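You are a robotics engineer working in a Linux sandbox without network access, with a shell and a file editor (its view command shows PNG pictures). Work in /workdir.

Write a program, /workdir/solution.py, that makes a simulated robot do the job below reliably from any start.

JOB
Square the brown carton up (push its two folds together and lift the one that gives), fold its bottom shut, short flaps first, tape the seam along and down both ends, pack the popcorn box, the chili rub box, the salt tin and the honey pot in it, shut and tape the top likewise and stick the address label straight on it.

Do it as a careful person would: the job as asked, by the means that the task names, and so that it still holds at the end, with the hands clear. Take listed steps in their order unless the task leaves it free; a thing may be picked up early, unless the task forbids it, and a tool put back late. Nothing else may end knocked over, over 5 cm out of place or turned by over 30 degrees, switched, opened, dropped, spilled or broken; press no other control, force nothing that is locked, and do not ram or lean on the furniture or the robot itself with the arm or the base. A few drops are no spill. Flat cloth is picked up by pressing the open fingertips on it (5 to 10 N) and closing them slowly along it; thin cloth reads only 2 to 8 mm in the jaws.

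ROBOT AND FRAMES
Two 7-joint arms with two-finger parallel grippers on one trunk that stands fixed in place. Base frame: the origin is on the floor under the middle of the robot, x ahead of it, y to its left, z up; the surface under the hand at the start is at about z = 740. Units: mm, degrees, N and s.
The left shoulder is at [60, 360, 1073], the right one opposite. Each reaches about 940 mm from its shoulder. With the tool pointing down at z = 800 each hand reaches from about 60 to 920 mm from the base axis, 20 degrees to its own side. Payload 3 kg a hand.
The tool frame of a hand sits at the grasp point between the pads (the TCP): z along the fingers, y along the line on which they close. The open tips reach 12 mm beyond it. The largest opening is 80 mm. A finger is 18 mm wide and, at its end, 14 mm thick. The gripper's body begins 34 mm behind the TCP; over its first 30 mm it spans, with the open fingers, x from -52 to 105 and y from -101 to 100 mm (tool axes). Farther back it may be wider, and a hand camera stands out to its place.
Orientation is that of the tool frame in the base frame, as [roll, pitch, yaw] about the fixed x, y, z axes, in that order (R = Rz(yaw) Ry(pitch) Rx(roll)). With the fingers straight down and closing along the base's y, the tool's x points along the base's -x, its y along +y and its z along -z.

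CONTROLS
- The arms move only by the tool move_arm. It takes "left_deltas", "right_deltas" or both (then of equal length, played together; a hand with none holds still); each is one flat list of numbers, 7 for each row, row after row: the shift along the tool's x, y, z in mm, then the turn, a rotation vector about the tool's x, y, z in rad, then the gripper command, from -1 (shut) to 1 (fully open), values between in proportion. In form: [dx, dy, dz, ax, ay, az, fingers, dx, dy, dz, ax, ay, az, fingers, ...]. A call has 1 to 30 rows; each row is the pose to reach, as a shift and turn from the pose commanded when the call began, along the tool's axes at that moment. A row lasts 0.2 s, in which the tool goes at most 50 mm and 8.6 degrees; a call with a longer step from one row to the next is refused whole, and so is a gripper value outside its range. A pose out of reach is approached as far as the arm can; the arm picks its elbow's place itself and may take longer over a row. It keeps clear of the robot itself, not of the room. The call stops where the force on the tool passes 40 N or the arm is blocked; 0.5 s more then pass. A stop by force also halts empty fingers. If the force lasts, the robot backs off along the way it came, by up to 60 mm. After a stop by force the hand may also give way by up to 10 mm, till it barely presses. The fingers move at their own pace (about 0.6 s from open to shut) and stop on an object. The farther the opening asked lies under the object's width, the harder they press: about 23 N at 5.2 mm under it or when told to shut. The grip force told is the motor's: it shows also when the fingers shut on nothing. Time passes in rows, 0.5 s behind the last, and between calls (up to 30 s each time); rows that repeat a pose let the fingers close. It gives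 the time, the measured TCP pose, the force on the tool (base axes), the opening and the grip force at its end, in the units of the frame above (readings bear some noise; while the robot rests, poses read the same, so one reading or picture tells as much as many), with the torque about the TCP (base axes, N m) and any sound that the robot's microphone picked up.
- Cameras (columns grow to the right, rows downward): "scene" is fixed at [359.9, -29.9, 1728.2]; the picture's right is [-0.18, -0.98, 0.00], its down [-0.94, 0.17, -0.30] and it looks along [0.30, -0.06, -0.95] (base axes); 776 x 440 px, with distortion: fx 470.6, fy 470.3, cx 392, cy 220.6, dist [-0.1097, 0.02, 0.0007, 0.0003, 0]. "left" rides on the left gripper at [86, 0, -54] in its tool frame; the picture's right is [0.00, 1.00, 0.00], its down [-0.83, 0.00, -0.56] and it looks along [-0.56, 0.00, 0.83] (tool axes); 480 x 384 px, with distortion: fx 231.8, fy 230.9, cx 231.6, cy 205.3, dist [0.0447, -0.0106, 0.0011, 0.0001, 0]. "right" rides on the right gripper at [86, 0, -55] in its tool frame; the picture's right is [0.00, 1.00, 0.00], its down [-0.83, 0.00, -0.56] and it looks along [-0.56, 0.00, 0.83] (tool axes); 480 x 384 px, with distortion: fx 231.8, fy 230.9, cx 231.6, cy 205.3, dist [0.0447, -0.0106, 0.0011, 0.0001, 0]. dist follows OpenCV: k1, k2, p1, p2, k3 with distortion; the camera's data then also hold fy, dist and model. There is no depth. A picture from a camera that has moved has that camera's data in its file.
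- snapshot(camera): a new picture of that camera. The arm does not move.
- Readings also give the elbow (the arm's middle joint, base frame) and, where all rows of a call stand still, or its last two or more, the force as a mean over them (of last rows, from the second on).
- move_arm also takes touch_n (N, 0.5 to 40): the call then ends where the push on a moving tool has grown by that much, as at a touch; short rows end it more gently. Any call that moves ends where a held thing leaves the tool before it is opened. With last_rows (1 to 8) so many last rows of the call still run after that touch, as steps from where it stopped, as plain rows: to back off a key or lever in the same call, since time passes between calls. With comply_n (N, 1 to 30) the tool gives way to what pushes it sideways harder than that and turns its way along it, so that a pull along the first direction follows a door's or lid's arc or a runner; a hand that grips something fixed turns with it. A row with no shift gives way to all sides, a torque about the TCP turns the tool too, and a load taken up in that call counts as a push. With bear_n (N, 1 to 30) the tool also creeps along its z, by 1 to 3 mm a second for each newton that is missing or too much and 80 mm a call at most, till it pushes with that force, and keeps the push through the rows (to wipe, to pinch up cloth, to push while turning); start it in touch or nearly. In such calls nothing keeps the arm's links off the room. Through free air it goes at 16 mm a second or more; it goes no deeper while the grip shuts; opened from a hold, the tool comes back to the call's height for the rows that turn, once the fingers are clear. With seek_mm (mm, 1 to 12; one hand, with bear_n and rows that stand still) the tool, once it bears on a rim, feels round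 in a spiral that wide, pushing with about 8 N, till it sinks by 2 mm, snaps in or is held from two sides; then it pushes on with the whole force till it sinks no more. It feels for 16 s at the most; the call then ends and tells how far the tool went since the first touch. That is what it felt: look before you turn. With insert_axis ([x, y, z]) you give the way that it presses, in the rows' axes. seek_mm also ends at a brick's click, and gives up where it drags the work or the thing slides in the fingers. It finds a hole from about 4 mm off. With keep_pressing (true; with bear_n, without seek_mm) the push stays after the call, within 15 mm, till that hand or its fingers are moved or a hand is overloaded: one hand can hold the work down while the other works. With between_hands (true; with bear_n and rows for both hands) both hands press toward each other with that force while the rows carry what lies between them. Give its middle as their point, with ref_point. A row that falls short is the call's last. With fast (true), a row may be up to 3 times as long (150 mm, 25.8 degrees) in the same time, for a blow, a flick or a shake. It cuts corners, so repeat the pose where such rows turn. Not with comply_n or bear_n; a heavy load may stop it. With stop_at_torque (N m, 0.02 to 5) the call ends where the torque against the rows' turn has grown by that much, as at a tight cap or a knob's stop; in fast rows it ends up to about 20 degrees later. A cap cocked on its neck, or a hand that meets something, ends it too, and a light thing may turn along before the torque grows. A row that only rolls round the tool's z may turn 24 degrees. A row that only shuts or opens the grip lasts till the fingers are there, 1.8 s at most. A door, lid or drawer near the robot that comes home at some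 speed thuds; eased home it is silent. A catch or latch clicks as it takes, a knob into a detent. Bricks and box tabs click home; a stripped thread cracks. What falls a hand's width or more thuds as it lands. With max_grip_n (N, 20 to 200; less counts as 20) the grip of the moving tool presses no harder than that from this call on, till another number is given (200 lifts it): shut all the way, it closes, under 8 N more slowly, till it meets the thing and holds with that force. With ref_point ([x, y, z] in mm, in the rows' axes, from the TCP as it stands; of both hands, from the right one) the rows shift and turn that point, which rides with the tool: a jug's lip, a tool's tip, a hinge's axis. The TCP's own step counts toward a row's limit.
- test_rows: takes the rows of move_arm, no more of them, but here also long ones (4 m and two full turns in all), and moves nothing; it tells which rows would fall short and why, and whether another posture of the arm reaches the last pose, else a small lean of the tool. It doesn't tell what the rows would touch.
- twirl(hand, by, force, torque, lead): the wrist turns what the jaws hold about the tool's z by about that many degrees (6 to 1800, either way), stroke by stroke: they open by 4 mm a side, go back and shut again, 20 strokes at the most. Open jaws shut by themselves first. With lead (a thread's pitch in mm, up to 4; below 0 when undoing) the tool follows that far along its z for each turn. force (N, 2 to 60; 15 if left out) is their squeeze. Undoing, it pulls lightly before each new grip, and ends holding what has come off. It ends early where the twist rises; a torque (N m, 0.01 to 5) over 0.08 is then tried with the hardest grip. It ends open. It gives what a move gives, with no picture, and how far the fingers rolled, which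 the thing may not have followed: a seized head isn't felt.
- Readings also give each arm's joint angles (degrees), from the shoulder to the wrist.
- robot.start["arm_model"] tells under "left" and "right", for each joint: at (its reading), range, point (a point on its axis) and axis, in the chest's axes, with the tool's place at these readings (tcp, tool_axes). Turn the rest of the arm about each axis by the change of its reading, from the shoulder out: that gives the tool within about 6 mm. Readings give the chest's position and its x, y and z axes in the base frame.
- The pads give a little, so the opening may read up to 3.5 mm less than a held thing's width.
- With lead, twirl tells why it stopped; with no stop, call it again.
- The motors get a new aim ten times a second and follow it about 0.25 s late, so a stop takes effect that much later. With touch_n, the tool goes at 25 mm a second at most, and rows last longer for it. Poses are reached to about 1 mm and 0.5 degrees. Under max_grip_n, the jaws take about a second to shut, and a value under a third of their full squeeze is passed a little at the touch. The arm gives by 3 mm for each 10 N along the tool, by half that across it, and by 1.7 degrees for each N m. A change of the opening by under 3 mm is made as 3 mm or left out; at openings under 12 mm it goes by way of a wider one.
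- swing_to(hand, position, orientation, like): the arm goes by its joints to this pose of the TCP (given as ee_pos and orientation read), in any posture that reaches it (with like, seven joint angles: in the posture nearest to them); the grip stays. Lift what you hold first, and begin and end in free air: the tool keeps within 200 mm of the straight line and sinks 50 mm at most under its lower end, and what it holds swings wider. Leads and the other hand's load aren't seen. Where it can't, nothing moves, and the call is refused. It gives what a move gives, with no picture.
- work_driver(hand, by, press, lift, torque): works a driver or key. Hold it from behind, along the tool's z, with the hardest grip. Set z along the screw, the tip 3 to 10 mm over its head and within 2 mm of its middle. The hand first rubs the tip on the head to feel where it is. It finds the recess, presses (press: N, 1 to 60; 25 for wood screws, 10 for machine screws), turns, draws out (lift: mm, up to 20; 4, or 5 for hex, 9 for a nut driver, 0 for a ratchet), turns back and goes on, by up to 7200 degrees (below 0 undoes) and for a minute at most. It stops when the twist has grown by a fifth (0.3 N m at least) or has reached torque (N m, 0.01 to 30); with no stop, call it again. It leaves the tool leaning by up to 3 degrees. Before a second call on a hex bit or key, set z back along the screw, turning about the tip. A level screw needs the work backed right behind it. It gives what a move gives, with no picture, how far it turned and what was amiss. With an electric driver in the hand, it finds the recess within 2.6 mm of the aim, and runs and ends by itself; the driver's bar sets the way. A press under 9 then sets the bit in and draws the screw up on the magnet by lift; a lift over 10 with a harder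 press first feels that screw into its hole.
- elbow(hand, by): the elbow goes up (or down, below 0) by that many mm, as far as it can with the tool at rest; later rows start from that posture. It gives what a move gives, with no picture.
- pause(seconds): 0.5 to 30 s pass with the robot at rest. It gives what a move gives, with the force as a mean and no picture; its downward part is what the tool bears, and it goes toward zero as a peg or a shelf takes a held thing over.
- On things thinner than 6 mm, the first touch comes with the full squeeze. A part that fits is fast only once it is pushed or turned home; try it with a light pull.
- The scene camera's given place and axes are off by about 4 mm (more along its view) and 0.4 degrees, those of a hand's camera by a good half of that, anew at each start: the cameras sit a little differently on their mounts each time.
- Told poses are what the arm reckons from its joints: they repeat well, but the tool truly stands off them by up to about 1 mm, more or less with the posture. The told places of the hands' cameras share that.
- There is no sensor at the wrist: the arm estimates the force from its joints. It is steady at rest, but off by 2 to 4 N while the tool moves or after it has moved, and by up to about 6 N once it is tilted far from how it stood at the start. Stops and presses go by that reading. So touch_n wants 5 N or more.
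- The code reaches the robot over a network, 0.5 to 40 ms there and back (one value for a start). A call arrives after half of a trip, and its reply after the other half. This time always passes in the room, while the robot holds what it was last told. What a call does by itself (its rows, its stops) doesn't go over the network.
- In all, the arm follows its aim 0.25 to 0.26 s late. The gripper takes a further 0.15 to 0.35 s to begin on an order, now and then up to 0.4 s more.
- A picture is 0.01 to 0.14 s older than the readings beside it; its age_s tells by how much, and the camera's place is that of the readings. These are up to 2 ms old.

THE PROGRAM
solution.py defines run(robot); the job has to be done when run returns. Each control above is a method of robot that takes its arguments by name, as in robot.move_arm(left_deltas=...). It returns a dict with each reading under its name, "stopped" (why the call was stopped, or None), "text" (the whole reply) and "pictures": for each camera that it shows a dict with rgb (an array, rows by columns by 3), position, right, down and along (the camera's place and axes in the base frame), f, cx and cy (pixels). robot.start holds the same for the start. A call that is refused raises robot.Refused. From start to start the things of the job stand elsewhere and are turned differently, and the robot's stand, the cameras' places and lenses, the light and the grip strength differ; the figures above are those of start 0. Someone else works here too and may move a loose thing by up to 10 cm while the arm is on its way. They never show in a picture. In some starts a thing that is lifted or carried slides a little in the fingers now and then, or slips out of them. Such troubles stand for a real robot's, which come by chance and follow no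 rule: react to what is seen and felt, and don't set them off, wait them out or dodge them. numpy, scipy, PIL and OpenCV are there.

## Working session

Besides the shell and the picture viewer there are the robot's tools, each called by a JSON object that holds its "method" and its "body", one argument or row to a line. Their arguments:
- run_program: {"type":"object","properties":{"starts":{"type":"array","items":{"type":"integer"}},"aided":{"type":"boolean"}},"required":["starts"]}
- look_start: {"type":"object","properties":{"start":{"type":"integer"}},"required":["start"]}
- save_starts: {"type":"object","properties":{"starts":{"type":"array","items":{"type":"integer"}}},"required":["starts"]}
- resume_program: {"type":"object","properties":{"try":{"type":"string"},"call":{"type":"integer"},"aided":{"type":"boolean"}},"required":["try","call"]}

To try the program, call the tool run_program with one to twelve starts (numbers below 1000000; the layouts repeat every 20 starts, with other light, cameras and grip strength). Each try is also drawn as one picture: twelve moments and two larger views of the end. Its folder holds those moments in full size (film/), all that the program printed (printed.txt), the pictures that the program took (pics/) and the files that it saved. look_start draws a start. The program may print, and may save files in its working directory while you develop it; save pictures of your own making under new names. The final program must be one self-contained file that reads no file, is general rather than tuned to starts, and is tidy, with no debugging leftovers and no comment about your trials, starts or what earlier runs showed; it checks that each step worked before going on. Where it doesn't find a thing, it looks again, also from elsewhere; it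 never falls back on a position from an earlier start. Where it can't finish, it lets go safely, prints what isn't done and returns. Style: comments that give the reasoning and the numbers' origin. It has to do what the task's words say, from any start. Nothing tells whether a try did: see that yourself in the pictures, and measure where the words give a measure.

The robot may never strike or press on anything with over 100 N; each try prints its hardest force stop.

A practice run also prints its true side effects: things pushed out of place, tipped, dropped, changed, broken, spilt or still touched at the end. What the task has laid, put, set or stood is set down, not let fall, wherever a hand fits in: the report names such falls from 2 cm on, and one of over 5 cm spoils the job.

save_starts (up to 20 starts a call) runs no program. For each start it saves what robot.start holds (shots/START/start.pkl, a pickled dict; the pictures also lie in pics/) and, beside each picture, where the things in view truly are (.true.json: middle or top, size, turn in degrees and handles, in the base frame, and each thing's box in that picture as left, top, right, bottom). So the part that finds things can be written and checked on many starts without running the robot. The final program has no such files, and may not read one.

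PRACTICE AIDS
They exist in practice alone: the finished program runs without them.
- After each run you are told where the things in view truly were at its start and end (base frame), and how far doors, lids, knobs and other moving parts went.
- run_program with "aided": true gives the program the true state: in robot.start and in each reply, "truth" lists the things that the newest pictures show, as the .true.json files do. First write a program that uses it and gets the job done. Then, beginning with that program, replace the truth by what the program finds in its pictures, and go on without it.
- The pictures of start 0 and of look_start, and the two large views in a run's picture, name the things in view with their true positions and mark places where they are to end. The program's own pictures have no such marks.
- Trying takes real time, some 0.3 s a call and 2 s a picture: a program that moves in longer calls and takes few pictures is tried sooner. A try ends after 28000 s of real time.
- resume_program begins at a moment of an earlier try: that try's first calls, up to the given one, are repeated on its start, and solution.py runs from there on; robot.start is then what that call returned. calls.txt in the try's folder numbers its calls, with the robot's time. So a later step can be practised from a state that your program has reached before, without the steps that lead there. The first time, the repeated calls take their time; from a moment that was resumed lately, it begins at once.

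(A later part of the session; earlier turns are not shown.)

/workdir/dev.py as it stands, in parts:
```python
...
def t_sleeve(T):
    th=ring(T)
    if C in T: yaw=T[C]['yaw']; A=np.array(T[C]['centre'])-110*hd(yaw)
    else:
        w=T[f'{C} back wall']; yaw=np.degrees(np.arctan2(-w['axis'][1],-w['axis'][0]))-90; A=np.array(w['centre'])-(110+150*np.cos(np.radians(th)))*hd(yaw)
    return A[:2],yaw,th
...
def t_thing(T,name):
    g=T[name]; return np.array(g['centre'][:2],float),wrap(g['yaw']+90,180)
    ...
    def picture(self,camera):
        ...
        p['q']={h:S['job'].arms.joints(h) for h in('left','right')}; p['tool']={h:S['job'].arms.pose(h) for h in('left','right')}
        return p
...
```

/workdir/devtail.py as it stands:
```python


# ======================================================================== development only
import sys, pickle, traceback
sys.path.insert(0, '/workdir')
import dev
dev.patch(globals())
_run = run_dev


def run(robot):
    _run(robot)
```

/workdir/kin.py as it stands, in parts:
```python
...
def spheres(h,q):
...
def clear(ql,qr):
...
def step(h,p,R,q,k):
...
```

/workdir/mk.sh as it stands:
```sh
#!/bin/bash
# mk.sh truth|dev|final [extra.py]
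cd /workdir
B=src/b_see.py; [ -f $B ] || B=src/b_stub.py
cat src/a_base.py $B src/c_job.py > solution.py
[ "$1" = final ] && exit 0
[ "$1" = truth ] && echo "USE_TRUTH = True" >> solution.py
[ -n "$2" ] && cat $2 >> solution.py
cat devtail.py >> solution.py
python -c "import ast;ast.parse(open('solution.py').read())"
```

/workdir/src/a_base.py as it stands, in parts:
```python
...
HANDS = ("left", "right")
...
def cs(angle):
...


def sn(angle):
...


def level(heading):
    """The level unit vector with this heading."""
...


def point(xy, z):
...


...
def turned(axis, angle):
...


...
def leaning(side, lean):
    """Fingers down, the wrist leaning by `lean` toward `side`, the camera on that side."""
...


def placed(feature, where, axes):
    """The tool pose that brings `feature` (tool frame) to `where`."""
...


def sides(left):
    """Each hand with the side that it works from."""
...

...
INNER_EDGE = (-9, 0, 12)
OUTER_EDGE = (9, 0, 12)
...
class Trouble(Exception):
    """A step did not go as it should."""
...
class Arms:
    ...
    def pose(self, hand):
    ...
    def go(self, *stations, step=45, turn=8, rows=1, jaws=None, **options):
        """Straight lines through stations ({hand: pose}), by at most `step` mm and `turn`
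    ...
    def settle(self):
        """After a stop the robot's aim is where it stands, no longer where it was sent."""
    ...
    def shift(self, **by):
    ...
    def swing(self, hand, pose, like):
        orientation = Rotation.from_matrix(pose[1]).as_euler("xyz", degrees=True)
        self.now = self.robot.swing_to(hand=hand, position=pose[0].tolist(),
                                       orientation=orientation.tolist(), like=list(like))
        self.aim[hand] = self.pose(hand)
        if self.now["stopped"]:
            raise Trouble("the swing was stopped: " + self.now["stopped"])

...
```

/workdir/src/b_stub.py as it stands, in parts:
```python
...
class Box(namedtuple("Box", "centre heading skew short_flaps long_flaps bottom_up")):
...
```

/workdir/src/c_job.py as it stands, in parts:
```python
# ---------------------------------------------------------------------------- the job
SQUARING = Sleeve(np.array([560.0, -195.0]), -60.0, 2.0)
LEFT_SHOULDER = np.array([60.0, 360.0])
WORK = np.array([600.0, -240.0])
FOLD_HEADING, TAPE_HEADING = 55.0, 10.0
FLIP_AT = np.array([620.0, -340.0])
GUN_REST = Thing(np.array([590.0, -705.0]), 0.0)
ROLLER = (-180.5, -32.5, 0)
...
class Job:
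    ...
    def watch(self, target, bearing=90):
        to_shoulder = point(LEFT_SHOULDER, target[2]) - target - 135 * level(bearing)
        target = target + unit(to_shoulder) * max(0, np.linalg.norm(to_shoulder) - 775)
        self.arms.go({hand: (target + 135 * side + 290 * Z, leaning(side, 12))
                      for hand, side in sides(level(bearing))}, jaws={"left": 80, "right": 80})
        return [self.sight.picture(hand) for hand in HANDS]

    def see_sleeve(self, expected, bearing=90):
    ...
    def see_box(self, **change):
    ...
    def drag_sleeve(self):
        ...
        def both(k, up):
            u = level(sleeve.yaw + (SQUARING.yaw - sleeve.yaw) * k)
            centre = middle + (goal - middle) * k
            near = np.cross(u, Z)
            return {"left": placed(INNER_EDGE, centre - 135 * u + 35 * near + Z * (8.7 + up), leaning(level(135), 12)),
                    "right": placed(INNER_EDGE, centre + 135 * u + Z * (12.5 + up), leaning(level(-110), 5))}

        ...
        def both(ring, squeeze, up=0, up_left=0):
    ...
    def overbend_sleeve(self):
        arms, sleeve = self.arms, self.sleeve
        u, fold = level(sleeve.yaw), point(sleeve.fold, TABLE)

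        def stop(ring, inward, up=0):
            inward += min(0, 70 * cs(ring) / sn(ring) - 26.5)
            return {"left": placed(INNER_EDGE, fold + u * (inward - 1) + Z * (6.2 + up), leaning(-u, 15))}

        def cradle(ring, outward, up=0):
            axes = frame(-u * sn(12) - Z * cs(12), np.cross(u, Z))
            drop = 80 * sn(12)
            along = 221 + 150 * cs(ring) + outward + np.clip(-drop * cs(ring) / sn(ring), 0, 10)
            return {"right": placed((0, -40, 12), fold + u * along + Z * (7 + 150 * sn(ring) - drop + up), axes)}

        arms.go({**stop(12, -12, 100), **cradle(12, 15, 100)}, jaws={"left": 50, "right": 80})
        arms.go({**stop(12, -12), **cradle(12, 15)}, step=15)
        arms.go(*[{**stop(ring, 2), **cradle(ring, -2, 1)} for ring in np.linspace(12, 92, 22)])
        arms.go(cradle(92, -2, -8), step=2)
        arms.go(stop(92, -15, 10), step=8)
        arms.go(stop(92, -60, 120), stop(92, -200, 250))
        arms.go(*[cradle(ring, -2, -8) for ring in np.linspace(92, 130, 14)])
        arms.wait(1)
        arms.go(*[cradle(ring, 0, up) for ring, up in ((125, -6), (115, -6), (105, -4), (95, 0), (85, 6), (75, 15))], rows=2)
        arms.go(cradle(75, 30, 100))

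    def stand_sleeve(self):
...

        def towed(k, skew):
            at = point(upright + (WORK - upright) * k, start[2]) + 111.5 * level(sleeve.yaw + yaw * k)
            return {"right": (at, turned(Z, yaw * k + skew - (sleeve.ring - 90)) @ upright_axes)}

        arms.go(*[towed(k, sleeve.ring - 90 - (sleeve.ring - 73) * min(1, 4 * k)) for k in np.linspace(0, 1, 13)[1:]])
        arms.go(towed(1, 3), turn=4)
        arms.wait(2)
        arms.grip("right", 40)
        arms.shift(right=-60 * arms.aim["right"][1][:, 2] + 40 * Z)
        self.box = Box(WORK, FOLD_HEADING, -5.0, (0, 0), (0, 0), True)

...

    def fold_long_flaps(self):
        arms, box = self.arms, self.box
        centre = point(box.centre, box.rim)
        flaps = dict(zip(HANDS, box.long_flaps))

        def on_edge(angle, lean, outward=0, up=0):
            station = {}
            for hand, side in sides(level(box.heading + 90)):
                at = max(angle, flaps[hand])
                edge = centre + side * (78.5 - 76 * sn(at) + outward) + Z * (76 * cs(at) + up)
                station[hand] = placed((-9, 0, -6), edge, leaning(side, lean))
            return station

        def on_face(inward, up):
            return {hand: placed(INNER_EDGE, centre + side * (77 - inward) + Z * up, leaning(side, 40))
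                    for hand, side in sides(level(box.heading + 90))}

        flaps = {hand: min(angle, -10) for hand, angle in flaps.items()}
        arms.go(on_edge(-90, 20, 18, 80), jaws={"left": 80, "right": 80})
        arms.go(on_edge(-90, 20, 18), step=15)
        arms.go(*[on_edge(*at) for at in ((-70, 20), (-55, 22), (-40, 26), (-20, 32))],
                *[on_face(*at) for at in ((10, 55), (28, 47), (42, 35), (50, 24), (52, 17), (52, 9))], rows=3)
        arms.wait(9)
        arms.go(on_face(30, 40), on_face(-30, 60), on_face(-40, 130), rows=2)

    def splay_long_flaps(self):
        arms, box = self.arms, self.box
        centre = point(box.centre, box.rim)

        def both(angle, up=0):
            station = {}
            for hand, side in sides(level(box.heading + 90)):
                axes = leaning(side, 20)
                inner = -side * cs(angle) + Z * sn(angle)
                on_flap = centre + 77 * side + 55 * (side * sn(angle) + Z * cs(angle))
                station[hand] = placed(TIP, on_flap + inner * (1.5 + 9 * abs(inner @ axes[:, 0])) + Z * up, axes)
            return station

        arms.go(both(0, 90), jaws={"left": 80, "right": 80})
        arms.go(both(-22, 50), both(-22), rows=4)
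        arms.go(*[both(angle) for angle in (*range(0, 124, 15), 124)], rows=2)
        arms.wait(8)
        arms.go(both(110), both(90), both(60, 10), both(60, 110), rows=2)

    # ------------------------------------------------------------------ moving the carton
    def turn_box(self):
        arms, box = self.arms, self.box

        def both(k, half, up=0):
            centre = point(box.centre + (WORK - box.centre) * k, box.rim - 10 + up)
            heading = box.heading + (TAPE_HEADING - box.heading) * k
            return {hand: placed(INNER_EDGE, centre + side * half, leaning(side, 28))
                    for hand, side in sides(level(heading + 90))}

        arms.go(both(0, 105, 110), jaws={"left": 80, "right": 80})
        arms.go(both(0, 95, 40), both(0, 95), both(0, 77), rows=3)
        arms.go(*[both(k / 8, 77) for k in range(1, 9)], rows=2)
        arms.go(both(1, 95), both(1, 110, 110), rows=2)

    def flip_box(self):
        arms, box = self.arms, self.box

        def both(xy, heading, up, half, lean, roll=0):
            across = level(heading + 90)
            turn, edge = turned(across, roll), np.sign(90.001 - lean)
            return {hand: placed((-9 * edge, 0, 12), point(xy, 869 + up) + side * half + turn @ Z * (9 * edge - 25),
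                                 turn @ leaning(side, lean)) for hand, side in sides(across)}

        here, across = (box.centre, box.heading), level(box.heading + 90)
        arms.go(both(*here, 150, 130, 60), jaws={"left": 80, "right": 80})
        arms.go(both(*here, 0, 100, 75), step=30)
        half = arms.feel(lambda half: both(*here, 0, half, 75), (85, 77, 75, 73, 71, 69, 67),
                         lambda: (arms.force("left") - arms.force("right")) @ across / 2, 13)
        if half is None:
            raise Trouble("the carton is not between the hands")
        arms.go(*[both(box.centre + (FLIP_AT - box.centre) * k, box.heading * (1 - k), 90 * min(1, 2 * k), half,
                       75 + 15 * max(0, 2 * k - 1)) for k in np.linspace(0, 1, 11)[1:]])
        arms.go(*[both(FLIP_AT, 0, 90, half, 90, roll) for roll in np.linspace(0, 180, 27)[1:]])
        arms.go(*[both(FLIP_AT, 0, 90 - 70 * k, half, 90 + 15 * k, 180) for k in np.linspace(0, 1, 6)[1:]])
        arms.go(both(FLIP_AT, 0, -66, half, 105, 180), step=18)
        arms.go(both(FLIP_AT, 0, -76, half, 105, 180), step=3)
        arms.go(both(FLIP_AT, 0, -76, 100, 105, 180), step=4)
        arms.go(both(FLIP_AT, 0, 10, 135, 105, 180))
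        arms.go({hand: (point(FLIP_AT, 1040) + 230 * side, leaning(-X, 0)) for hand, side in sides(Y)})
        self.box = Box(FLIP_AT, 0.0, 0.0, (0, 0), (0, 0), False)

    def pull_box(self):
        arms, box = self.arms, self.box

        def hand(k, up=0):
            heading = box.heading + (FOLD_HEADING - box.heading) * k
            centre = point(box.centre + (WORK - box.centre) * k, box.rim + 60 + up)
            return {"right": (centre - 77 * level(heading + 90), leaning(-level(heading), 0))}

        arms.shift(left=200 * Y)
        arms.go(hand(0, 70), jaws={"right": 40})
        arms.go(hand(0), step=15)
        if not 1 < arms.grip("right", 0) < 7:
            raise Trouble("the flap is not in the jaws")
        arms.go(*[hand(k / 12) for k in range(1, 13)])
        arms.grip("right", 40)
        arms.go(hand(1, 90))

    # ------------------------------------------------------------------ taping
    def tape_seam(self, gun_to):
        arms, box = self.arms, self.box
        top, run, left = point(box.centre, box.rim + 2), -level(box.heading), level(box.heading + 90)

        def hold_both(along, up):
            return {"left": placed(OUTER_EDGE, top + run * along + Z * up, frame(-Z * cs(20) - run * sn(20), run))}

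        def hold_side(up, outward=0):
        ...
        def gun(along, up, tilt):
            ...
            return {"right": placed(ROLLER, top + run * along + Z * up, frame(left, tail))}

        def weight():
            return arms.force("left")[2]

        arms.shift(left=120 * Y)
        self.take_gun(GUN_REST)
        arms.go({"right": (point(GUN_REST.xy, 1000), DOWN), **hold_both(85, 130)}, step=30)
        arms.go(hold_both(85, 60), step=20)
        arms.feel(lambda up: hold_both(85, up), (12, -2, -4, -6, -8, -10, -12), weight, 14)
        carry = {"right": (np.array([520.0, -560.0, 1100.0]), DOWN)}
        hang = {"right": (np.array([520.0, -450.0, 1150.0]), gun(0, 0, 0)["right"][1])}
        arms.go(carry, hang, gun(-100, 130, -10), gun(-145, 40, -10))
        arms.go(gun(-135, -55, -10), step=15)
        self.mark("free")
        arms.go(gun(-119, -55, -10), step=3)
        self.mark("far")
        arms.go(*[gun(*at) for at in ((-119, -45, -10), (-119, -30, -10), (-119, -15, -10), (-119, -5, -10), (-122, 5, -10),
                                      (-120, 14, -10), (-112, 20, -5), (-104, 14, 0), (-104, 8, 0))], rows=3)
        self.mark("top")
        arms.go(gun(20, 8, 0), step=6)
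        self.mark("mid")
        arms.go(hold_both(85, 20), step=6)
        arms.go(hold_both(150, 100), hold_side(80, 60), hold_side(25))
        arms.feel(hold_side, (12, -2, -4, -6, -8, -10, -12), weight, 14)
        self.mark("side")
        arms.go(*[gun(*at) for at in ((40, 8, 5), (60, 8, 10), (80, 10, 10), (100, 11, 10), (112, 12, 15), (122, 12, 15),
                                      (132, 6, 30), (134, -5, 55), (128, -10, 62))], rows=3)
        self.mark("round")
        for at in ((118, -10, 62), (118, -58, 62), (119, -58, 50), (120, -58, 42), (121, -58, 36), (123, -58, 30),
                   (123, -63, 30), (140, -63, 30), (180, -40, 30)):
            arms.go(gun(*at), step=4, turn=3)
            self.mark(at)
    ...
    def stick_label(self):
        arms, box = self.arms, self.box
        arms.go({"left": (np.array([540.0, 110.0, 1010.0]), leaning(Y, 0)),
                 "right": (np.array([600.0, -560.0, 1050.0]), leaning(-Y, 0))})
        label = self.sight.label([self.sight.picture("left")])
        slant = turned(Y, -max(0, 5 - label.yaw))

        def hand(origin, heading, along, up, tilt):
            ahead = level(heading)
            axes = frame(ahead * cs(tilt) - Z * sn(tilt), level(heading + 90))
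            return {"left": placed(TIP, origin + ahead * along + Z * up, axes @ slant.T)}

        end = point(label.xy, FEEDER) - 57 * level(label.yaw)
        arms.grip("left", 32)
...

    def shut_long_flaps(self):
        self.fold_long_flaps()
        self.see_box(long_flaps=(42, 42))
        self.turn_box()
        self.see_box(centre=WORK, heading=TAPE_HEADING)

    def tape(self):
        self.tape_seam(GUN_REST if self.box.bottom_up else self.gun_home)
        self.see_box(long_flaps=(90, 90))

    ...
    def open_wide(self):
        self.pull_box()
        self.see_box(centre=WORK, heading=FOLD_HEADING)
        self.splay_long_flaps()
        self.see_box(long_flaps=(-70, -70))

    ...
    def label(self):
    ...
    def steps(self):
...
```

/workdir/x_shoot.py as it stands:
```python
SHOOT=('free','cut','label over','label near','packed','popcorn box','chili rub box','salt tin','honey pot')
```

```bash
cd /workdir; cat > fake.py <<'E'
"""kinematic dry run of the job: joint margins and arm-arm clearance per step"""
import sys,pickle,traceback,numpy as np,kin
src=''.join(open('/workdir/src/'+f).read() for f in('a_base.py','b_stub.py','c_job.py'))
def load(src=src):
    G={}; exec(compile(src,'prog','exec'),G); return G
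K=0.05
def track(h,p,R,q): return kin.step(h,p,R,q,K)
def dry(G,steps,start=0,fold=(647,-91.4),yaw=-108,gun=(620,-577,0),label=(541,80,-11),board=(752,94,1),state=None,verbose=True,off=(0,0,0),q0=None):
    Arms,Job,Sight,Thing=G['Arms'],G['Job'],G['Sight'],G['Thing']
    s0=pickle.load(open(f'/workdir/shots/{start}/start.pkl','rb')); Q={h:np.array(s0[h+'_joint angles']) for h in('left','right')}; R={}
    if q0: Q={h:np.array(v,float) for h,v in q0.items()}
    def where():
        f=[f for f in traceback.extract_stack() if f.filename=='prog' and f.name not in('go','<genexpr>','feel','shift','grip','swing')][-1]; return f.name
    def note(e):
        r=R.setdefault(where(),[999,None,999,None]); c=kin.clear(Q['left'],Q['right'])
        if c[0]<r[0]: r[0],r[1]=c[0],(int(c[1]),int(c[2]))
        for h in Q:
            lo,hi=kin.M[h]['range'].T; d=np.minimum(Q[h]-lo,hi-Q[h]); d[3]=min(d[3],Q[h][3]-25); m=d.min() if e.get(h,0)<3 else -e[h]
            if m<r[2]: r[2],r[3]=m,f'{h[0]}{d.argmin()+1}'
    T=[0]
    def play(self,paths,options):
        n=len(next(iter(paths.values()))); T[0]+=0.2*n+0.6
        for k in range(n):
            e={}
            for h,P in paths.items(): Q[h],e[h]=track(h,*P[k],Q[h]); self.aim[h]=P[k]
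            if k%2==0 or k==n-1: note(e)
        return 'touch_n' in options
    def swing(self,h,pose,like):
        q=np.array(like,float)
        for i in range(12): q,e=kin.step(h,*pose,q,0)
        a=Q[h]; T[0]+=1+np.abs(q-a).max()/50
        for t in np.linspace(0,1,8): Q[h]=a+(q-a)*t; note({h:e})
        self.aim[h]=pose
    def init(self,robot): self.aim={h:kin.fk(h,Q[h]) for h in Q}; self.opening={}
    def feel(self,station,depths,push,enough):
        d=depths[min(3,len(depths)-1)]; self.go(station(depths[0]),step=6); self.go(station(d),step=3); T[0]+=2; return d
    def grip(self,h,o):
        T[0]+=1.6; f=sys._getframe(1); w=where()
        return 22 if 'gun' in w else G['GOODS'][f.f_locals['name']].width-1.5 if 'name' in f.f_locals else 0.7 if 'label' in w else 3
    def wait(self,s): T[0]+=s
    Arms.__init__,Arms.play,Arms.swing,Arms.feel,Arms.grip,Arms.wait=init,play,swing,feel,grip,wait
    Arms.joints=lambda self,h:Q[h]; Arms.pose=lambda self,h:self.aim[h]; Arms.force=lambda self,h:np.zeros(3)
    Sight.picture=lambda s,c:None
    n={'s':0}
    def sleeve(s,p,e):
        n['s']+=1
        if verbose>1: print('     q',Q['left'].round(),Q['right'].round())
        return e._replace(fold=np.array(fold,float),yaw=yaw) if n['s']==1 and not state else e
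    def box(s,p,e):
        if verbose>1: print('     q',Q['left'].round(),Q['right'].round())
        return e._replace(centre=e.centre+off[:2],heading=e.heading+off[2]) if any(e.centre is G.get(k) for k in('WORK','TAPE_AT')) else e
    Sight.sleeve,Sight.box=sleeve,box
    Sight.gun=lambda s,p,e: e if e.xy[1]<-650 else Thing(np.array(gun[:2],float),gun[2])
    offs={'popcorn box':(-48,-53),'chili rub box':(-48,53),'salt tin':(48,-50),'honey pot':(48,50)}
    Sight.good=lambda s,p,name,e: Thing(np.array(board[:2])+(G['turned'](G['Z'],board[2])@[*offs[name],0])[:2],board[2])
    Sight.label=lambda s,p,*a: Thing(np.array(label[:2],float),label[2])
    j=Job(None); j.gun_home=Thing(np.array(gun[:2],float),gun[2])
    if state: state(j,G)
    out=[]
    for i in steps:
        s=j.steps()[i]; R.clear(); s(); out.append((s.__name__,dict(R)))
        if verbose: print(i,f't={T[0]:.0f}',' | '.join(f'{k} c{v[0]:.0f}{v[1] if v[0]<25 else ""} m{v[2]:.0f}{v[3]}' for k,v in R.items()))
    return out,Q
if __name__=='__main__':
    for K in(0.05,): dry(load(),range(15),verbose=2)
E
time python fake.py
```

```text
     q [ 20.  35.  25.  80.  -6.  60. -47.] [  -1.    5.   -6.  118.   15.   59. -105.]
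     q [ 42.  23.  14.  97. -13.  51.  32.] [  -0.   26.    1.   87.    6.   78. -151.]
0 t=5 watch c75 m40r4
1 t=22 take_gun c81 m56r4 | clear_gun c110 m60r4 | lay_gun c121 m56r2
     q [ 21.  31.  25.  86.  -5.  57. -46.] [  -4.    1.   -3.  124.   14.   58. -106.]
     q [ 29.  42.  21.  67.  -6.  64. -44.] [ -10.    6.   -3.  117.   14.   61. -110.]
2 t=40 watch c146 m42l4 | drag_sleeve c126 m34r4
     q [ 29.  41.  20.  65.  -5.  67. -44.] [  -9.    5.   -4.  115.   13.   63. -109.]
     q [ 29.  40.  20.  60.  -4.  74. -45.] [  -5.    3.   -7.  109.   13.   70. -106.]
3 t=87 pop_sleeve c136 m38l2 | watch c170 m35l4 | overbend_sleeve c122 m33l4
     q [ 24.  28.  22.  61.  -1.  84. -47.] [ 22.  -4. -27. 101.  10.  84. -96.]
4 t=112 stand_sleeve c217 m26r4 | watch c184 m36l4
     q [ 24.  28.  21.  61.  -1.  84. -48.] [ 23.  -4. -28. 101.  10.  84. -96.]
5 t=139 fold_short_flaps c49 m2l4 | watch c107 m11l4
     q [ 31.  27.  11.  61.   4.  84. -50.] [ 18.  -4. -23. 101.  11.  84. -96.]
     q [ 10.  33.  46.  61. -16.  85. -41.] [ 17.  -4. -22. 101.  11.  84. -96.]
6 t=174 fold_long_flaps c53 m21r4 | watch c133 m36l4 | turn_box c117 m46l6
     q [  7.  35.  51.  60. -19.  86. -40.] [ 14.  -4. -19. 101.  11.  84. -96.]
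7 t=269 tape_seam c-11(26, 38) m16r4 | take_gun c331 m54r2 | lay_gun c252 m51r4 | watch c184 m35l4
     q [ 28.  46.  32.  46. -15.  83. -40.] [  18.    1.  -33.  106.   12.   76. -108.]
8 t=300 flip_box c142 m-35l2 | watch c184 m21l4
     q [ 11.  28.  36.  76.  -8.  72. -45.] [ 16.  -3. -21. 111.  11.  73. -98.]
     q [ 14.  28.  33.  76.  -6.  72. -46.] [ 13.  -3. -18. 111.  11.  73. -98.]
9 t=337 pull_box c207 m34l4 | watch c134 m51l4 | splay_long_flaps c38 m50l6
     q [ 13.  28.  34.  76.  -7.  72. -46.] [ 13.  -3. -18. 111.  11.  73. -98.]
10 t=426 pack_all c219 m51l4 | pack c163 m12l4 | watch c156 m40l4
     q [ 15.  27.  31.  76.  -5.  72. -46.] [ 16.  -4. -21. 111.  11.  73. -98.]
11 t=454 fold_short_flaps c49 m21r4 | watch c107 m27r4
     q [ 17.  27.  29.  76.  -4.  72. -47.] [  9.  -3. -14. 111.  12.  73. -99.]
     q [ -2.  37.  59.  75. -24.  75. -37.] [  6.  -3. -12. 111.  12.  73. -99.]
12 t=489 fold_long_flaps c53 m31l6 | watch c175 m41l6 | turn_box c132 m40l6
     q [ -3.  38.  62.  75. -26.  76. -36.] [  5.  -3. -10. 111.  12.  73. -99.]
13 t=583 tape_seam c3(26, 38) m19r4 | take_gun c331 m56r2 | lay_gun c230 m50l2 | watch c184 m50l4
     q [ 15.  27.  31.  76.  -5.  72. -46.] [  5.  -3. -10. 111.  12.  73. -99.]
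14 t=620 stick_label c24(26, 44) m-8l4 | watch c184 m51l4
real	0m2.353s
user	0m2.455s
sys	0m0.058s
```

```bash
cd /workdir; cat > t_sw.py <<'E'
from fake import *
import sys
G=load()
def solve(h,pose,q1,q):
    q=np.array(q,float); q[2]+=q[0]-q1; q[0]=q1
    for i in range(40):
        P,Q,pts,ax=kin.fk(h,q,True); e=np.r_[pose[0]-P,200*kin.rv(pose[1]@Q.T)]
        J=np.vstack([np.cross(ax,P-pts).T,200*ax.T])[:,1:]; q[1:]+=np.degrees(np.clip(J.T@np.linalg.solve(J@J.T+10*np.eye(6),e),-.2,.2))
    return q
def wq(G,c,rim,l1,r1):
    t=G['point'](c,rim+10); Y=G['Y']
    return {'left':solve('left',(t+135*Y+290*G['Z'],G['leaning'](Y,12)),l1,[24,28,21,61,-1,84,-48]),'right':solve('right',(t-135*Y+290*G['Z'],G['leaning'](-Y,12)),r1,[22,-4,-27,101,10,84,-96])}
def scan(step,c,h,up,L,Rr,key,G=G):
    for l1 in L:
        row=[]
        for r1 in Rr:
            def state(j,G): j.box=G['Box'](np.array(c,float),h,0,(90,90),(42,42),up)
            o,Q=dry(G,[step],state=state,verbose=0,q0=wq(G,c,922.5 if up else 847.5,l1,r1)); v=o[0][1][key]; row.append(f'c{v[0]:.0f}{v[1] if v[0]<30 else ""} m{v[2]:.0f}{v[3]}')
        print(c,h,'L',l1,' | '.join(row))
if __name__=='__main__':
    print('tape'); scan(7,(600,-240),10,True,(0,20,45),(-80,-55,-30,0),'tape_seam')
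    scan(7,(610,-215),5,True,(0,20,45),(-80,-55,-30,0),'tape_seam')
    print('flip'); scan(8,(600,-240),10,True,(0,20,40,60),(-55,-25,0),'flip_box')
E
python t_sw.py; grep -h qL runs/045_start14/printed.txt | cut -c1-250
```

```text
tape
(600, -240) 10 L 0 c11(24, 0) m17r4 | c11(24, 0) m17r4 | c11(24, 0) m17r4 | c6(26, 38) m16r4
(600, -240) 10 L 20 c11(24, 0) m17r4 | c11(24, 0) m17r4 | c11(24, 0) m17r4 | c6(26, 38) m16r4
(600, -240) 10 L 45 c11(24, 0) m17r4 | c11(24, 0) m17r4 | c11(24, 0) m17r4 | c6(26, 38) m16r4
(610, -215) 5 L 0 c11(24, 0) m11r4 | c11(24, 0) m11r4 | c11(24, 0) m11r4 | c11(24, 0) m11r4
(610, -215) 5 L 20 c11(24, 0) m11r4 | c11(24, 0) m11r4 | c11(24, 0) m11r4 | c11(24, 0) m11r4
(610, -215) 5 L 45 c11(24, 0) m11r4 | c11(24, 0) m11r4 | c11(24, 0) m11r4 | c11(24, 0) m11r4
flip
(600, -240) 10 L 0 c142 m-55l2 | c142 m-55l2 | c142 m-55l2
(600, -240) 10 L 20 c142 m27l2 | c142 m27l2 | c142 m27l2
(600, -240) 10 L 40 c142 m31l2 | c142 m31l2 | c142 m31l2
(600, -240) 10 L 60 c142 m34l2 | c142 m34l2 | c142 m34l2
('qL', [4, 59, 39, 90, 84, 36, -143], 'qR', [-74, 74, 63, 108, 8, 60, -116])
{'back wall': 91, 'front t': 0, 'back t': 0, 'front b': 90, 'back b': 90, 'right b': 90, 'left b': 90, 'right wall': 89, 'left wall': 89, 'right t': 0} ('qL', [14, 69, 39, 76, 81, 32, 40], 'qR', [-56, 57, 34, 96, 35, 79, 43])
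```

```bash
cd /workdir; python - <<'E'
s=open('src/c_job.py').read()
def rep(a,b,n=1):
    global s
    assert s.count(a)>=1,a
    s=s.replace(a,b)
def cut(a,b,new):
    global s
    i=s.index(a); j=s.index(b,i); s=s[:i]+new+s[j:]
rep('''WORK = np.array([600.0, -240.0])
''','''STAND_AT, PACK_AT, TAPE_AT = np.array([595.0, -215.0]), np.array([600.0, -240.0]), np.array([605.0, -215.0])
''')
rep('''        return [self.sight.picture(hand) for hand in HANDS]
''','''        for hand, wanted in (("left", 35), ("right", -40)):
            joints = self.arms.joints(hand)
            if bearing == 90 and abs(joints[0] - wanted) > 20:
                self.arms.swing(hand, self.arms.aim[hand], joints + (wanted - joints[0]) * np.array([1, 0, -1, 0, 0, 0, 0]))
        return [self.sight.picture(hand) for hand in HANDS]
''')
rep("arms.wait(1)","arms.wait(4)")
cut("        def towed(k, skew):","        arms.grip(\"right\", 40)\n        arms.shift(right=-60",'''        def towed(k):
            at = point(upright + (STAND_AT - upright) * k, start[2]) + 111.5 * level(sleeve.yaw + yaw * k)
            return {"right": (at, turned(Z, (yaw + 78 - sleeve.ring) * k) @ upright_axes)}

        arms.go(*[towed(k) for k in np.linspace(0, 1, 13)[1:]])
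''')
rep("Box(WORK, FOLD_HEADING, -5.0,","Box(STAND_AT, FOLD_HEADING, -12.0,")
cut("    def fold_long_flaps","    def splay_long_flaps",'''    def push_long_flaps(self, angle, lean, outward=0, up=0):
        box, station = self.box, {}
        for (hand, side), flap in zip(sides(level(box.heading + 90)), box.long_flaps):
            at = max(angle, min(flap, 0))
            edge = point(box.centre, box.rim) + side * (78.5 - 76 * sn(at) + outward) + Z * (76 * cs(at) + up)
            station[hand] = placed((-9, 0, -6), edge, leaning(side, lean))
        return station

    def press_long_flaps(self, inward, up):
        box = self.box
        return {hand: placed(INNER_EDGE, point(box.centre, box.rim + up) + side * (77 - inward), leaning(side, 40))
                for hand, side in sides(level(box.heading + 90))}

    def raise_long_flaps(self):
        arms, push, press = self.arms, self.push_long_flaps, self.press_long_flaps
        arms.go(push(-90, 20, 18, 80), jaws={"left": 80, "right": 80})
        arms.go(push(-90, 20, 18), step=15)
        arms.go(push(-70, 20), push(-55, 22), push(-40, 26), push(-20, 32), press(10, 55), press(32, 45), rows=3)
        arms.wait(3)
        arms.go(press(-30, 60), press(-50, 130), rows=2)

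    def fold_long_flaps(self):
        arms, push, press = self.arms, self.push_long_flaps, self.press_long_flaps
        arms.go(push(-90, 32, 20, 70), jaws={"left": 80, "right": 80})
        arms.go(push(-90, 32, 20), step=15)
        arms.go(*[press(*at) for at in ((10, 55), (28, 47), (42, 35), (50, 24), (52, 17), (52, 9))], rows=3)
        arms.wait(8)
        arms.go(press(30, 40), press(-30, 60), press(-40, 130), rows=2)

''')
cut("    def turn_box","    def flip_box","")
cut("        here, across = ","        half = arms.feel",'''        across = level(box.heading + 90)
        here = (box.centre + across[:2] * min(0, (FLIP_AT - box.centre) @ across[:2] + 20), box.heading)
        arms.go(both(box.centre, box.heading, 130, 110, 40), jaws={"left": 80, "right": 80})
        arms.go(both(box.centre, box.heading, 35, 95, 40), both(box.centre, box.heading, 35, 80, 40), step=30)
        arms.go(both(*here, 35, 80, 40), step=15)
        arms.go(both(*here, 25, 92, 45), both(*here, 0, 92, 75))
''')
rep("both(box.centre + (FLIP_AT - box.centre) * k,","both(here[0] + (FLIP_AT - here[0]) * k,")
cut("    def pull_box","    # ------------------------------------------------------------------ taping",'''    def pull_box(self, goal, heading):
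        arms, box = self.arms, self.box

        def hand(k, up=0):
            now = box.heading + (heading - box.heading) * k
            centre = point(box.centre + (goal - box.centre) * k, box.rim + 60 + up)
            return {"right": (centre - 77 * level(now + 90), leaning(-level(now), 0))}

        arms.go({"left": (arms.aim["left"][0] + 120 * Y, arms.aim["left"][1]), **hand(0, 90)}, jaws={"right": 80})
        arms.go(hand(0), step=20)
        if not 1 < arms.grip("right", 0) < 7:
            raise Trouble("the flap is not in the jaws")
        arms.go(*[hand(k / 12) for k in range(1, 13)])
        arms.grip("right", 60)
        arms.go(hand(1, 90))
        self.see_box(centre=goal, heading=heading)

''')
rep("arms.feel(lambda up: hold_both(85, up), (12, -2, -4, -6, -8, -10, -12), weight, 14)","arms.feel(lambda up: hold_both(85, up), (50, -7, -9, -11, -13, -15), weight, 20)")
rep("        arms.go(hold_both(85, 60), step=20)\n","        arms.go(hold_both(85, 56), step=20)\n")
rep("arms.feel(hold_side, (12, -2, -4, -6, -8, -10, -12), weight, 14)","arms.feel(hold_side, (15, -4, -6, -8, -10, -12), weight, 18)")
rep("gun(20, 8, 0)","gun(8, 8, 0)")
cut("    def shut_long_flaps","    def tape(self)",'''    def shut_long_flaps(self):
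        if min(self.box.long_flaps) < -30:
            self.raise_long_flaps()
            self.see_box(long_flaps=(0, 0))
        self.pull_box(TAPE_AT, TAPE_HEADING)
        self.fold_long_flaps()
        self.see_box(long_flaps=(48, 48))

''')
rep('''        self.pull_box()
        self.see_box(centre=WORK, heading=FOLD_HEADING)
''','''        self.pull_box(PACK_AT, FOLD_HEADING)
''')
open('src/c_job.py','w').write(s)
a=open('src/a_base.py').read()
a=a.replace("like=list(like))\n        self.aim[hand] = self.pose(hand)\n        if self.now[\"stopped\"]:\n","like=[float(a) for a in like])\n        self.aim[hand] = pose\n        if self.now[\"stopped\"]:\n            self.settle()\n")
open('src/a_base.py','w').write(a)
f=open('fake.py').read()
f=f.replace("for k in('WORK','TAPE_AT')","for k in('STAND_AT','PACK_AT','TAPE_AT')")
f=f.replace("r=R.setdefault(where(),[999,None,999,None]);","r=R.setdefault(where(),[999,None,999,None,999,None]);")
f=f.replace("        for h in Q:\n            lo,hi","""        for h in Q:
            S=kin.spheres(h,Q[h])
            for nm,(cen,half,yw) in OBS.items():
                if (nm=='feeder' and 'label' in where()) or (nm=='gun' and('gun' in where() or 'tape' in where())): continue
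                k=[i for i in range(len(S)) if not(14<=i<18 and nm in('table','goods'))]
                d=np.abs((S[k,:3]-cen)@G['turned'](G['Z'],yw))-half; d=np.linalg.norm(np.maximum(d,0),axis=1)+np.minimum(d.max(1),0)-S[k,3]
                if d.min()<r[4]: r[4],r[5]=d.min(),f'{h[0]}{k[d.argmin()]}{nm}'
            lo,hi""")
f=f.replace("    def where():","""    A=np.array; OBS={'feeder':(A([*(A(label[:2])+25*G['level'](label[2])[:2]),777.5]),A([59,60,37.5]),label[2]),'table':(A([900,0,720]),A([420,1000,20]),0),
      'goods':(A([*board[:2],769]),A([80,92,24]),board[2]),'gun':(A([*(G['GUN_REST'].xy+[39,18]),769]),A([153,62,29]),0),'leaf':(A([930,-290,800]),A([45,200,60]),0)}
    def where():""")
f=f.replace("""m{v[2]:.0f}{v[3]}' for""","""m{v[2]:.0f}{v[3]}'+(f' o{v[4]:.0f}{v[5]}' if v[4]<25 else '') for""")
f=f.replace("    for K in(0.05,): dry(load(),range(15),verbose=2)","    dry(load(),range(15)); dry(load(),range(15),start=5,fold=(745,-88),yaw=-126,label=(513,25,14),board=(760,75,-14))")
open('fake.py','w').write(f)
E
python fake.py
```

```text
0 t=7 watch c116 m40r4
1 t=24 take_gun c121 m56r4 | clear_gun c168 m59r4 | lay_gun c180 m57r2
2 t=42 watch c161 m42l4 | drag_sleeve c159 m34r4
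3 t=92 pop_sleeve c172 m38l2 o21r0gun | watch c176 m35l4 | overbend_sleeve c122 m33l4
4 t=115 stand_sleeve c217 m25r4 o-2r20table | watch c184 m44l4
5 t=142 fold_short_flaps c49 m22r4 | watch c107 m29l4
6 t=174 pull_box c190 m49l4 | watch c184 m41l4 | fold_long_flaps c53 m49l6
7 t=272 tape_seam c20(23, 0) m16r4 | take_gun c333 m57r2 | lay_gun c297 m51r4 | watch c182 m41l4
8 t=306 flip_box c142 m9l2 o12r20table | watch c184 m21l4
9 t=341 pull_box c130 m26l4 | watch c144 m51l4 | splay_long_flaps c38 m49l6
10 t=432 pack_all c219 m51l4 | pack c163 m12l4 o13l12goods | watch c156 m40l4
11 t=460 fold_short_flaps c49 m22r4 | watch c107 m27l4
12 t=506 raise_long_flaps c93 m28r4 | watch c180 m39l6 | pull_box c190 m50r4 | fold_long_flaps c53 m45l6
13 t=604 tape_seam c20(23, 0) m18r4 | take_gun c333 m57r4 | lay_gun c286 m51r4 | watch c182 m54r4
14 t=642 stick_label c45 m16l4 | watch c183 m55l4
0 t=7 watch c120 m35r4
1 t=24 take_gun c129 m50r4 | clear_gun c203 m59r4 | lay_gun c216 m57r2
2 t=43 watch c161 m42l4 | drag_sleeve c137 m35r4 o-15l20feeder
3 t=93 pop_sleeve c172 m38l2 o21r0gun | watch c176 m35l4 | overbend_sleeve c122 m33l4 o-4l20feeder
4 t=116 stand_sleeve c217 m25r4 o-2r20table | watch c184 m44l4
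5 t=143 fold_short_flaps c49 m22r4 | watch c107 m29l4
6 t=175 pull_box c190 m49l4 | watch c184 m41l4 | fold_long_flaps c53 m51l6
7 t=272 tape_seam c20(23, 0) m16r4 | take_gun c333 m57r2 | lay_gun c297 m51r4 | watch c184 m41l4
8 t=306 flip_box c142 m4l2 o12r20table | watch c184 m21l4
9 t=342 pull_box c130 m26l4 | watch c144 m51l4 | splay_long_flaps c38 m47l6
10 t=432 pack_all c219 m51l4 | pack c163 m12l4 o13l12goods | watch c156 m40l4
11 t=459 fold_short_flaps c49 m22r4 | watch c107 m27l4
12 t=507 raise_long_flaps c93 m28r4 | watch c180 m40l6 | pull_box c190 m50r4 | fold_long_flaps c53 m42l6
13 t=605 tape_seam c20(23, 0) m18r4 | take_gun c333 m57r4 | lay_gun c286 m51r4 | watch c183 m54r4
14 t=643 stick_label c93 m34l4 | watch c183 m55l4
```

```bash
cd /workdir; python - <<'E'
s=open('src/c_job.py').read()
def rep(a,b,n=1):
    global s
    assert s.count(a)>=1,a
    s=s.replace(a,b)
rep('''placed(INNER_EDGE, centre - 135 * u + 35 * near + Z * (8.7 + up), leaning(level(135), 12))''','''placed(OUTER_EDGE, centre - 110 * u + 35 * near + Z * (9.5 + up), leaning(level(-45), -12))''')
rep('''placed(INNER_EDGE, centre + 135 * u + Z * (12.5 + up), leaning(level(-110), 5))''','''placed(OUTER_EDGE, centre + 150 * u + Z * (12.5 + up), leaning(level(-110), 5))''')
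rep('''placed(OUTER_EDGE, centre - 110 * u''','''placed(INNER_EDGE, centre - 110 * u''')
rep("arms.go(stop(92, -15, 10), step=8)\n        arms.go(stop(92, -60, 120), stop(92, -200, 250))","arms.go(stop(92, -10, 15), step=8)\n        arms.go(stop(92, -20, 80), stop(92, -60, 140), stop(92, -200, 250))")
rep("np.array([560.0, -195.0])","np.array([560.0, -203.0])"); rep("[590.0, -705.0]","[585.0, -712.0]")
rep('(("left", 35), ("right", -40))','(("left", 42), ("right", -40))'); rep("wanted) > 20","wanted) > 15")
open('src/c_job.py','w').write(s)
E
cat > t_all.py <<'E'
from fake import *
import json,glob,dev
def layout(i):
    T={}
    for f in glob.glob(f'/workdir/shots/{i}/pics/*.true.json'):
        for t in json.load(open(f))['things']: T[t['name']]=t
    A,y,_=dev.t_sleeve(T); k=dict(start=i,fold=A,yaw=y)
    if 'address label' in T: l=dev.t_thing(T,'address label'); k['label']=(*l[0],l[1])
    g=[T[n] for n in('popcorn box','chili rub box') if n in T]
    if g:
        yw=g[0]['yaw']+90; o=(48,53) if g[0]['name'][0]=='p' else (48,-53); k['board']=(*(np.array(g[0]['centre'])+o[0]*dev.hd(yw)+o[1]*dev.hd(yw+90))[:2],yw)
    return k
if __name__=='__main__':
    W={}
    for i in range(20):
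        k=layout(i); o,_=dry(load(),range(15),verbose=0,**k)
        for n,(nm,R) in enumerate(o):
            for f,v in R.items():
                w=W.setdefault((n,f),[(999,),(999,),(999,)])
                for j in range(3): w[j]=min(w[j],(round(v[2*j]),str(v[2*j+1]),i))
    for k,w in W.items():
        if w[0][0]<30 or w[1][0]<20 or w[2][0]<20: print(k,w)
E
python t_all.py
```

```text
(3, 'overbend_sleeve') [(122, '(24, 12)', 0), (34, 'l4', 0), (8, 'l20feeder', 9)]
(4, 'stand_sleeve') [(218, '(18, 18)', 0), (26, 'r4', 0), (-2, 'r20table', 0)]
(7, 'tape_seam') [(20, '(23, 0)', 0), (16, 'r4', 0), (76, 'r12table', 0)]
(8, 'flip_box') [(142, '(16, 14)', 0), (15, 'l2', 10), (10, 'l25feeder', 12)]
(10, 'pack') [(163, '(13, 18)', 0), (12, 'l4', 0), (8, 'l18feeder', 15)]
(13, 'tape_seam') [(20, '(23, 0)', 0), (18, 'r4', 0), (31, 'l20feeder', 12)]
(14, 'stick_label') [(38, '(26, 44)', 8), (-24, 'l4', 13), (56, 'l0table', 2)]
```

```bash
cd /workdir; cat > t_lab.py <<'E'
from t_all import *
from t_sw import wq
L=[layout(i).get('label') for i in range(20)]; print([np.round(l).astype(int).tolist() for l in L if l is not None])
for th,H in((5,10),(0,10),(-5,10),(-10,10),(0,5),(-5,5)):
    row=[]
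    for l in L:
        if l is None or l[2]>-6: continue
        G=load(src.replace('max(0, 5 - label.yaw)',f'max(0, {th} - label.yaw)'))
        def state(j,G): j.box=G['Box'](G['TAPE_AT']+0,H,0,(90,90),(90,90),False)
        o,Q=dry(G,[14],state=state,verbose=0,label=l,q0=wq(G,G['TAPE_AT'],847.5,42,-40)); v=o[0][1]['stick_label']; row.append(f'{l[2]:.0f}:{v[2]:.0f}{v[3]}')
    print(th,H,' '.join(row))
E
python t_lab.py
```

```text
[[541, 80, -11], [532, 60, 14], [551, 49, -2], [520, 43, 16], [523, 71, 2], [513, 32, 14], [513, 78, 0], [537, 69, -13], [526, 79, -17], [519, 20, 20], [534, 68, -17], [511, 47, -3], [531, 34, -7], [525, 61, -22], [537, 60, 0], [546, 82, 5], [541, 83, 5], [506, 85, -7], [528, 35, -9], [525, 31, 8]]
5 10 -11:16l4 -13:4l4 -17:-11l4 -17:-11l4 -7:27l4 -22:-24l4 -7:18l4 -9:23l4
0 10 -11:21l4 -13:22l4 -17:12l4 -17:12l4 -7:26l4 -22:-11l4 -7:16l4 -9:25l4
-5 10 -11:21l4 -13:21l4 -17:18l4 -17:20l4 -7:25l4 -22:12l4 -7:16l4 -9:24l4
-10 10 -11:19l5 -13:21l4 -17:18l4 -17:20l4 -7:25l4 -22:19l4 -7:16l4 -9:24l4
0 5 -11:21l4 -13:22l4 -17:19l4 -17:21l4 -7:26l4 -22:11l4 -7:16l4 -9:25l4
-5 5 -11:21l4 -13:21l4 -17:18l4 -17:20l4 -7:25l4 -22:19l4 -7:16l4 -9:24l4
```

```bash
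cd /workdir; sed -i 's/max(0, 5 - label.yaw)/max(0, -8 - label.yaw)/' src/c_job.py; ./mk.sh truth x_shoot.py
```

```text
(no output)
```

{"method": "run_program", "body": {
  "starts": [5],
  "aided": true
}}

```text
start 5: the program ran to its end; ended at 383 s after 202 calls; force stops 0; side effects: gift popcorn is still touched; picture: runs/059_start5/film.png
truly, at the start (base frame, mm): brown carton middle [680.0, -177.0, 742.0], turned -126.0 degrees; popcorn box middle [701.0, 49.0, 771.0], turned -104.0 degrees; brown carton inside top [642.0, -150.0, 818.0], turned -126.0 degrees; chili rub box middle [727.0, 152.0, 768.0], turned -104.0 degrees; salt tin middle [795.0, 28.0, 772.0], turned -104.0 degrees; honey pot middle [819.0, 125.0, 775.0], turned -104.0 degrees; address label middle [513.0, 32.0, 815.0], turned -76.0 degrees; label feeder middle [538.0, 38.0, 777.0], turned -76.0 degrees; brown carton back bottom flap middle [518.0, -245.0, 751.0], turned to 0.0 degrees (shut 90.0, open 0.0); brown carton right bottom flap middle [501.0, -275.0, 744.0], turned to -0.0 degrees (shut 90.0, open 0.0); brown carton back wall middle [592.0, -298.0, 751.0], turned to 178.0 degrees (shut 90.0, open 0.0); brown carton right wall middle [571.0, -327.0, 744.0], turned to 2.0 degrees (shut 90.0, open 0.0); brown carton right top flap middle [642.0, -378.0, 744.0], turned to -0.0 degrees (shut 90.0, open 0.0); brown carton back top flap middle [666.0, -352.0, 751.0], turned to 0.0 degrees (shut 90.0, open 0.0); gift board middle [760.0, 89.0, 746.0], turned -104.0 degrees; brown carton left bottom flap middle [630.0, -97.0, 748.0], turned to 0.0 degrees (shut 90.0, open 0.0)
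truly, at the end (base frame, mm): brown carton middle [536.0, -195.0, 795.0], turned 55.0 degrees; popcorn box middle [638.0, -264.0, 769.0], turned -125.0 degrees; chili rub box middle [727.0, 152.0, 768.0], turned -104.0 degrees; salt tin middle [795.0, 28.0, 772.0], turned -104.0 degrees; honey pot middle [819.0, 125.0, 775.0], turned -104.0 degrees; address label middle [513.0, 32.0, 815.0], turned -76.0 degrees; brown carton back bottom flap middle [631.0, -260.0, 742.0], turned to 90.0 degrees (shut 90.0, open 0.0); brown carton back wall middle [663.0, -282.0, 795.0], turned to 90.5 degrees (shut 90.0, open 0.0); brown carton front bottom flap middle [567.0, -217.0, 742.0], turned to 90.2 degrees (shut 90.0, open 0.0); brown carton right bottom flap middle [642.0, -178.0, 746.0], turned to 89.9 degrees (shut 90.0, open 0.0); brown carton left bottom flap middle [557.0, -299.0, 746.0], turned to 89.9 degrees (shut 90.0, open 0.0); brown carton back top flap middle [693.0, -302.0, 860.0], turned to -72.1 degrees (shut 90.0, open 0.0); brown carton right wall middle [663.0, -146.0, 795.0], turned to 89.5 degrees (shut 90.0, open 0.0); brown carton left wall middle [536.0, -330.0, 795.0], turned to 89.5 degrees (shut 90.0, open 0.0); brown carton right top flap middle [663.0, -146.0, 882.0], turned to -0.0 degrees (shut 90.0, open 0.0); brown carton left top flap middle [536.0, -330.0, 882.0], turned to 0.0 degrees (shut 90.0, open 0.0)
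truly, parts that move: brown carton back bottom flap turns from 90 (shut) to 0 (open) degrees: 0 at the start, -0.1 to 90.3 on the way, 90 at the end; brown carton right bottom flap turns from 90 (shut) to 0 (open) degrees: -0 at the start, -0.4 to 147.8 on the way, 89.9 at the end; brown carton back wall turns from 90 (shut) to 0 (open) degrees: 178 at the start, 45 to 178 on the way, 90.5 at the end; brown carton right wall turns from 90 (shut) to 0 (open) degrees: 2 at the start, 2 to 135 on the way, 89.5 at the end; brown carton right top flap turns from 90 (shut) to 0 (open) degrees: -0 at the start, -0 to -0 on the way, -0 at the end; brown carton back top flap turns from 90 (shut) to 0 (open) degrees: 0 at the start, -121.2 to 2.1 on the way, -72.1 at the end; brown carton left bottom flap turns from 90 (shut) to 0 (open) degrees: 0 at the start, 0 to 143.3 on the way, 89.9 at the end; brown carton front bottom flap turns from 90 (shut) to 0 (open) degrees: 0 at the start, 0 to 90.3 on the way, 90.2 at the end
EXC Trouble("the move was stopped: stopped in row 8 (left hand): the force on the tool changed by as much as was asked; the commanded pose now lies on the row's line, as far along as the tool got") ['run:657', 'pack_all:643']
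```

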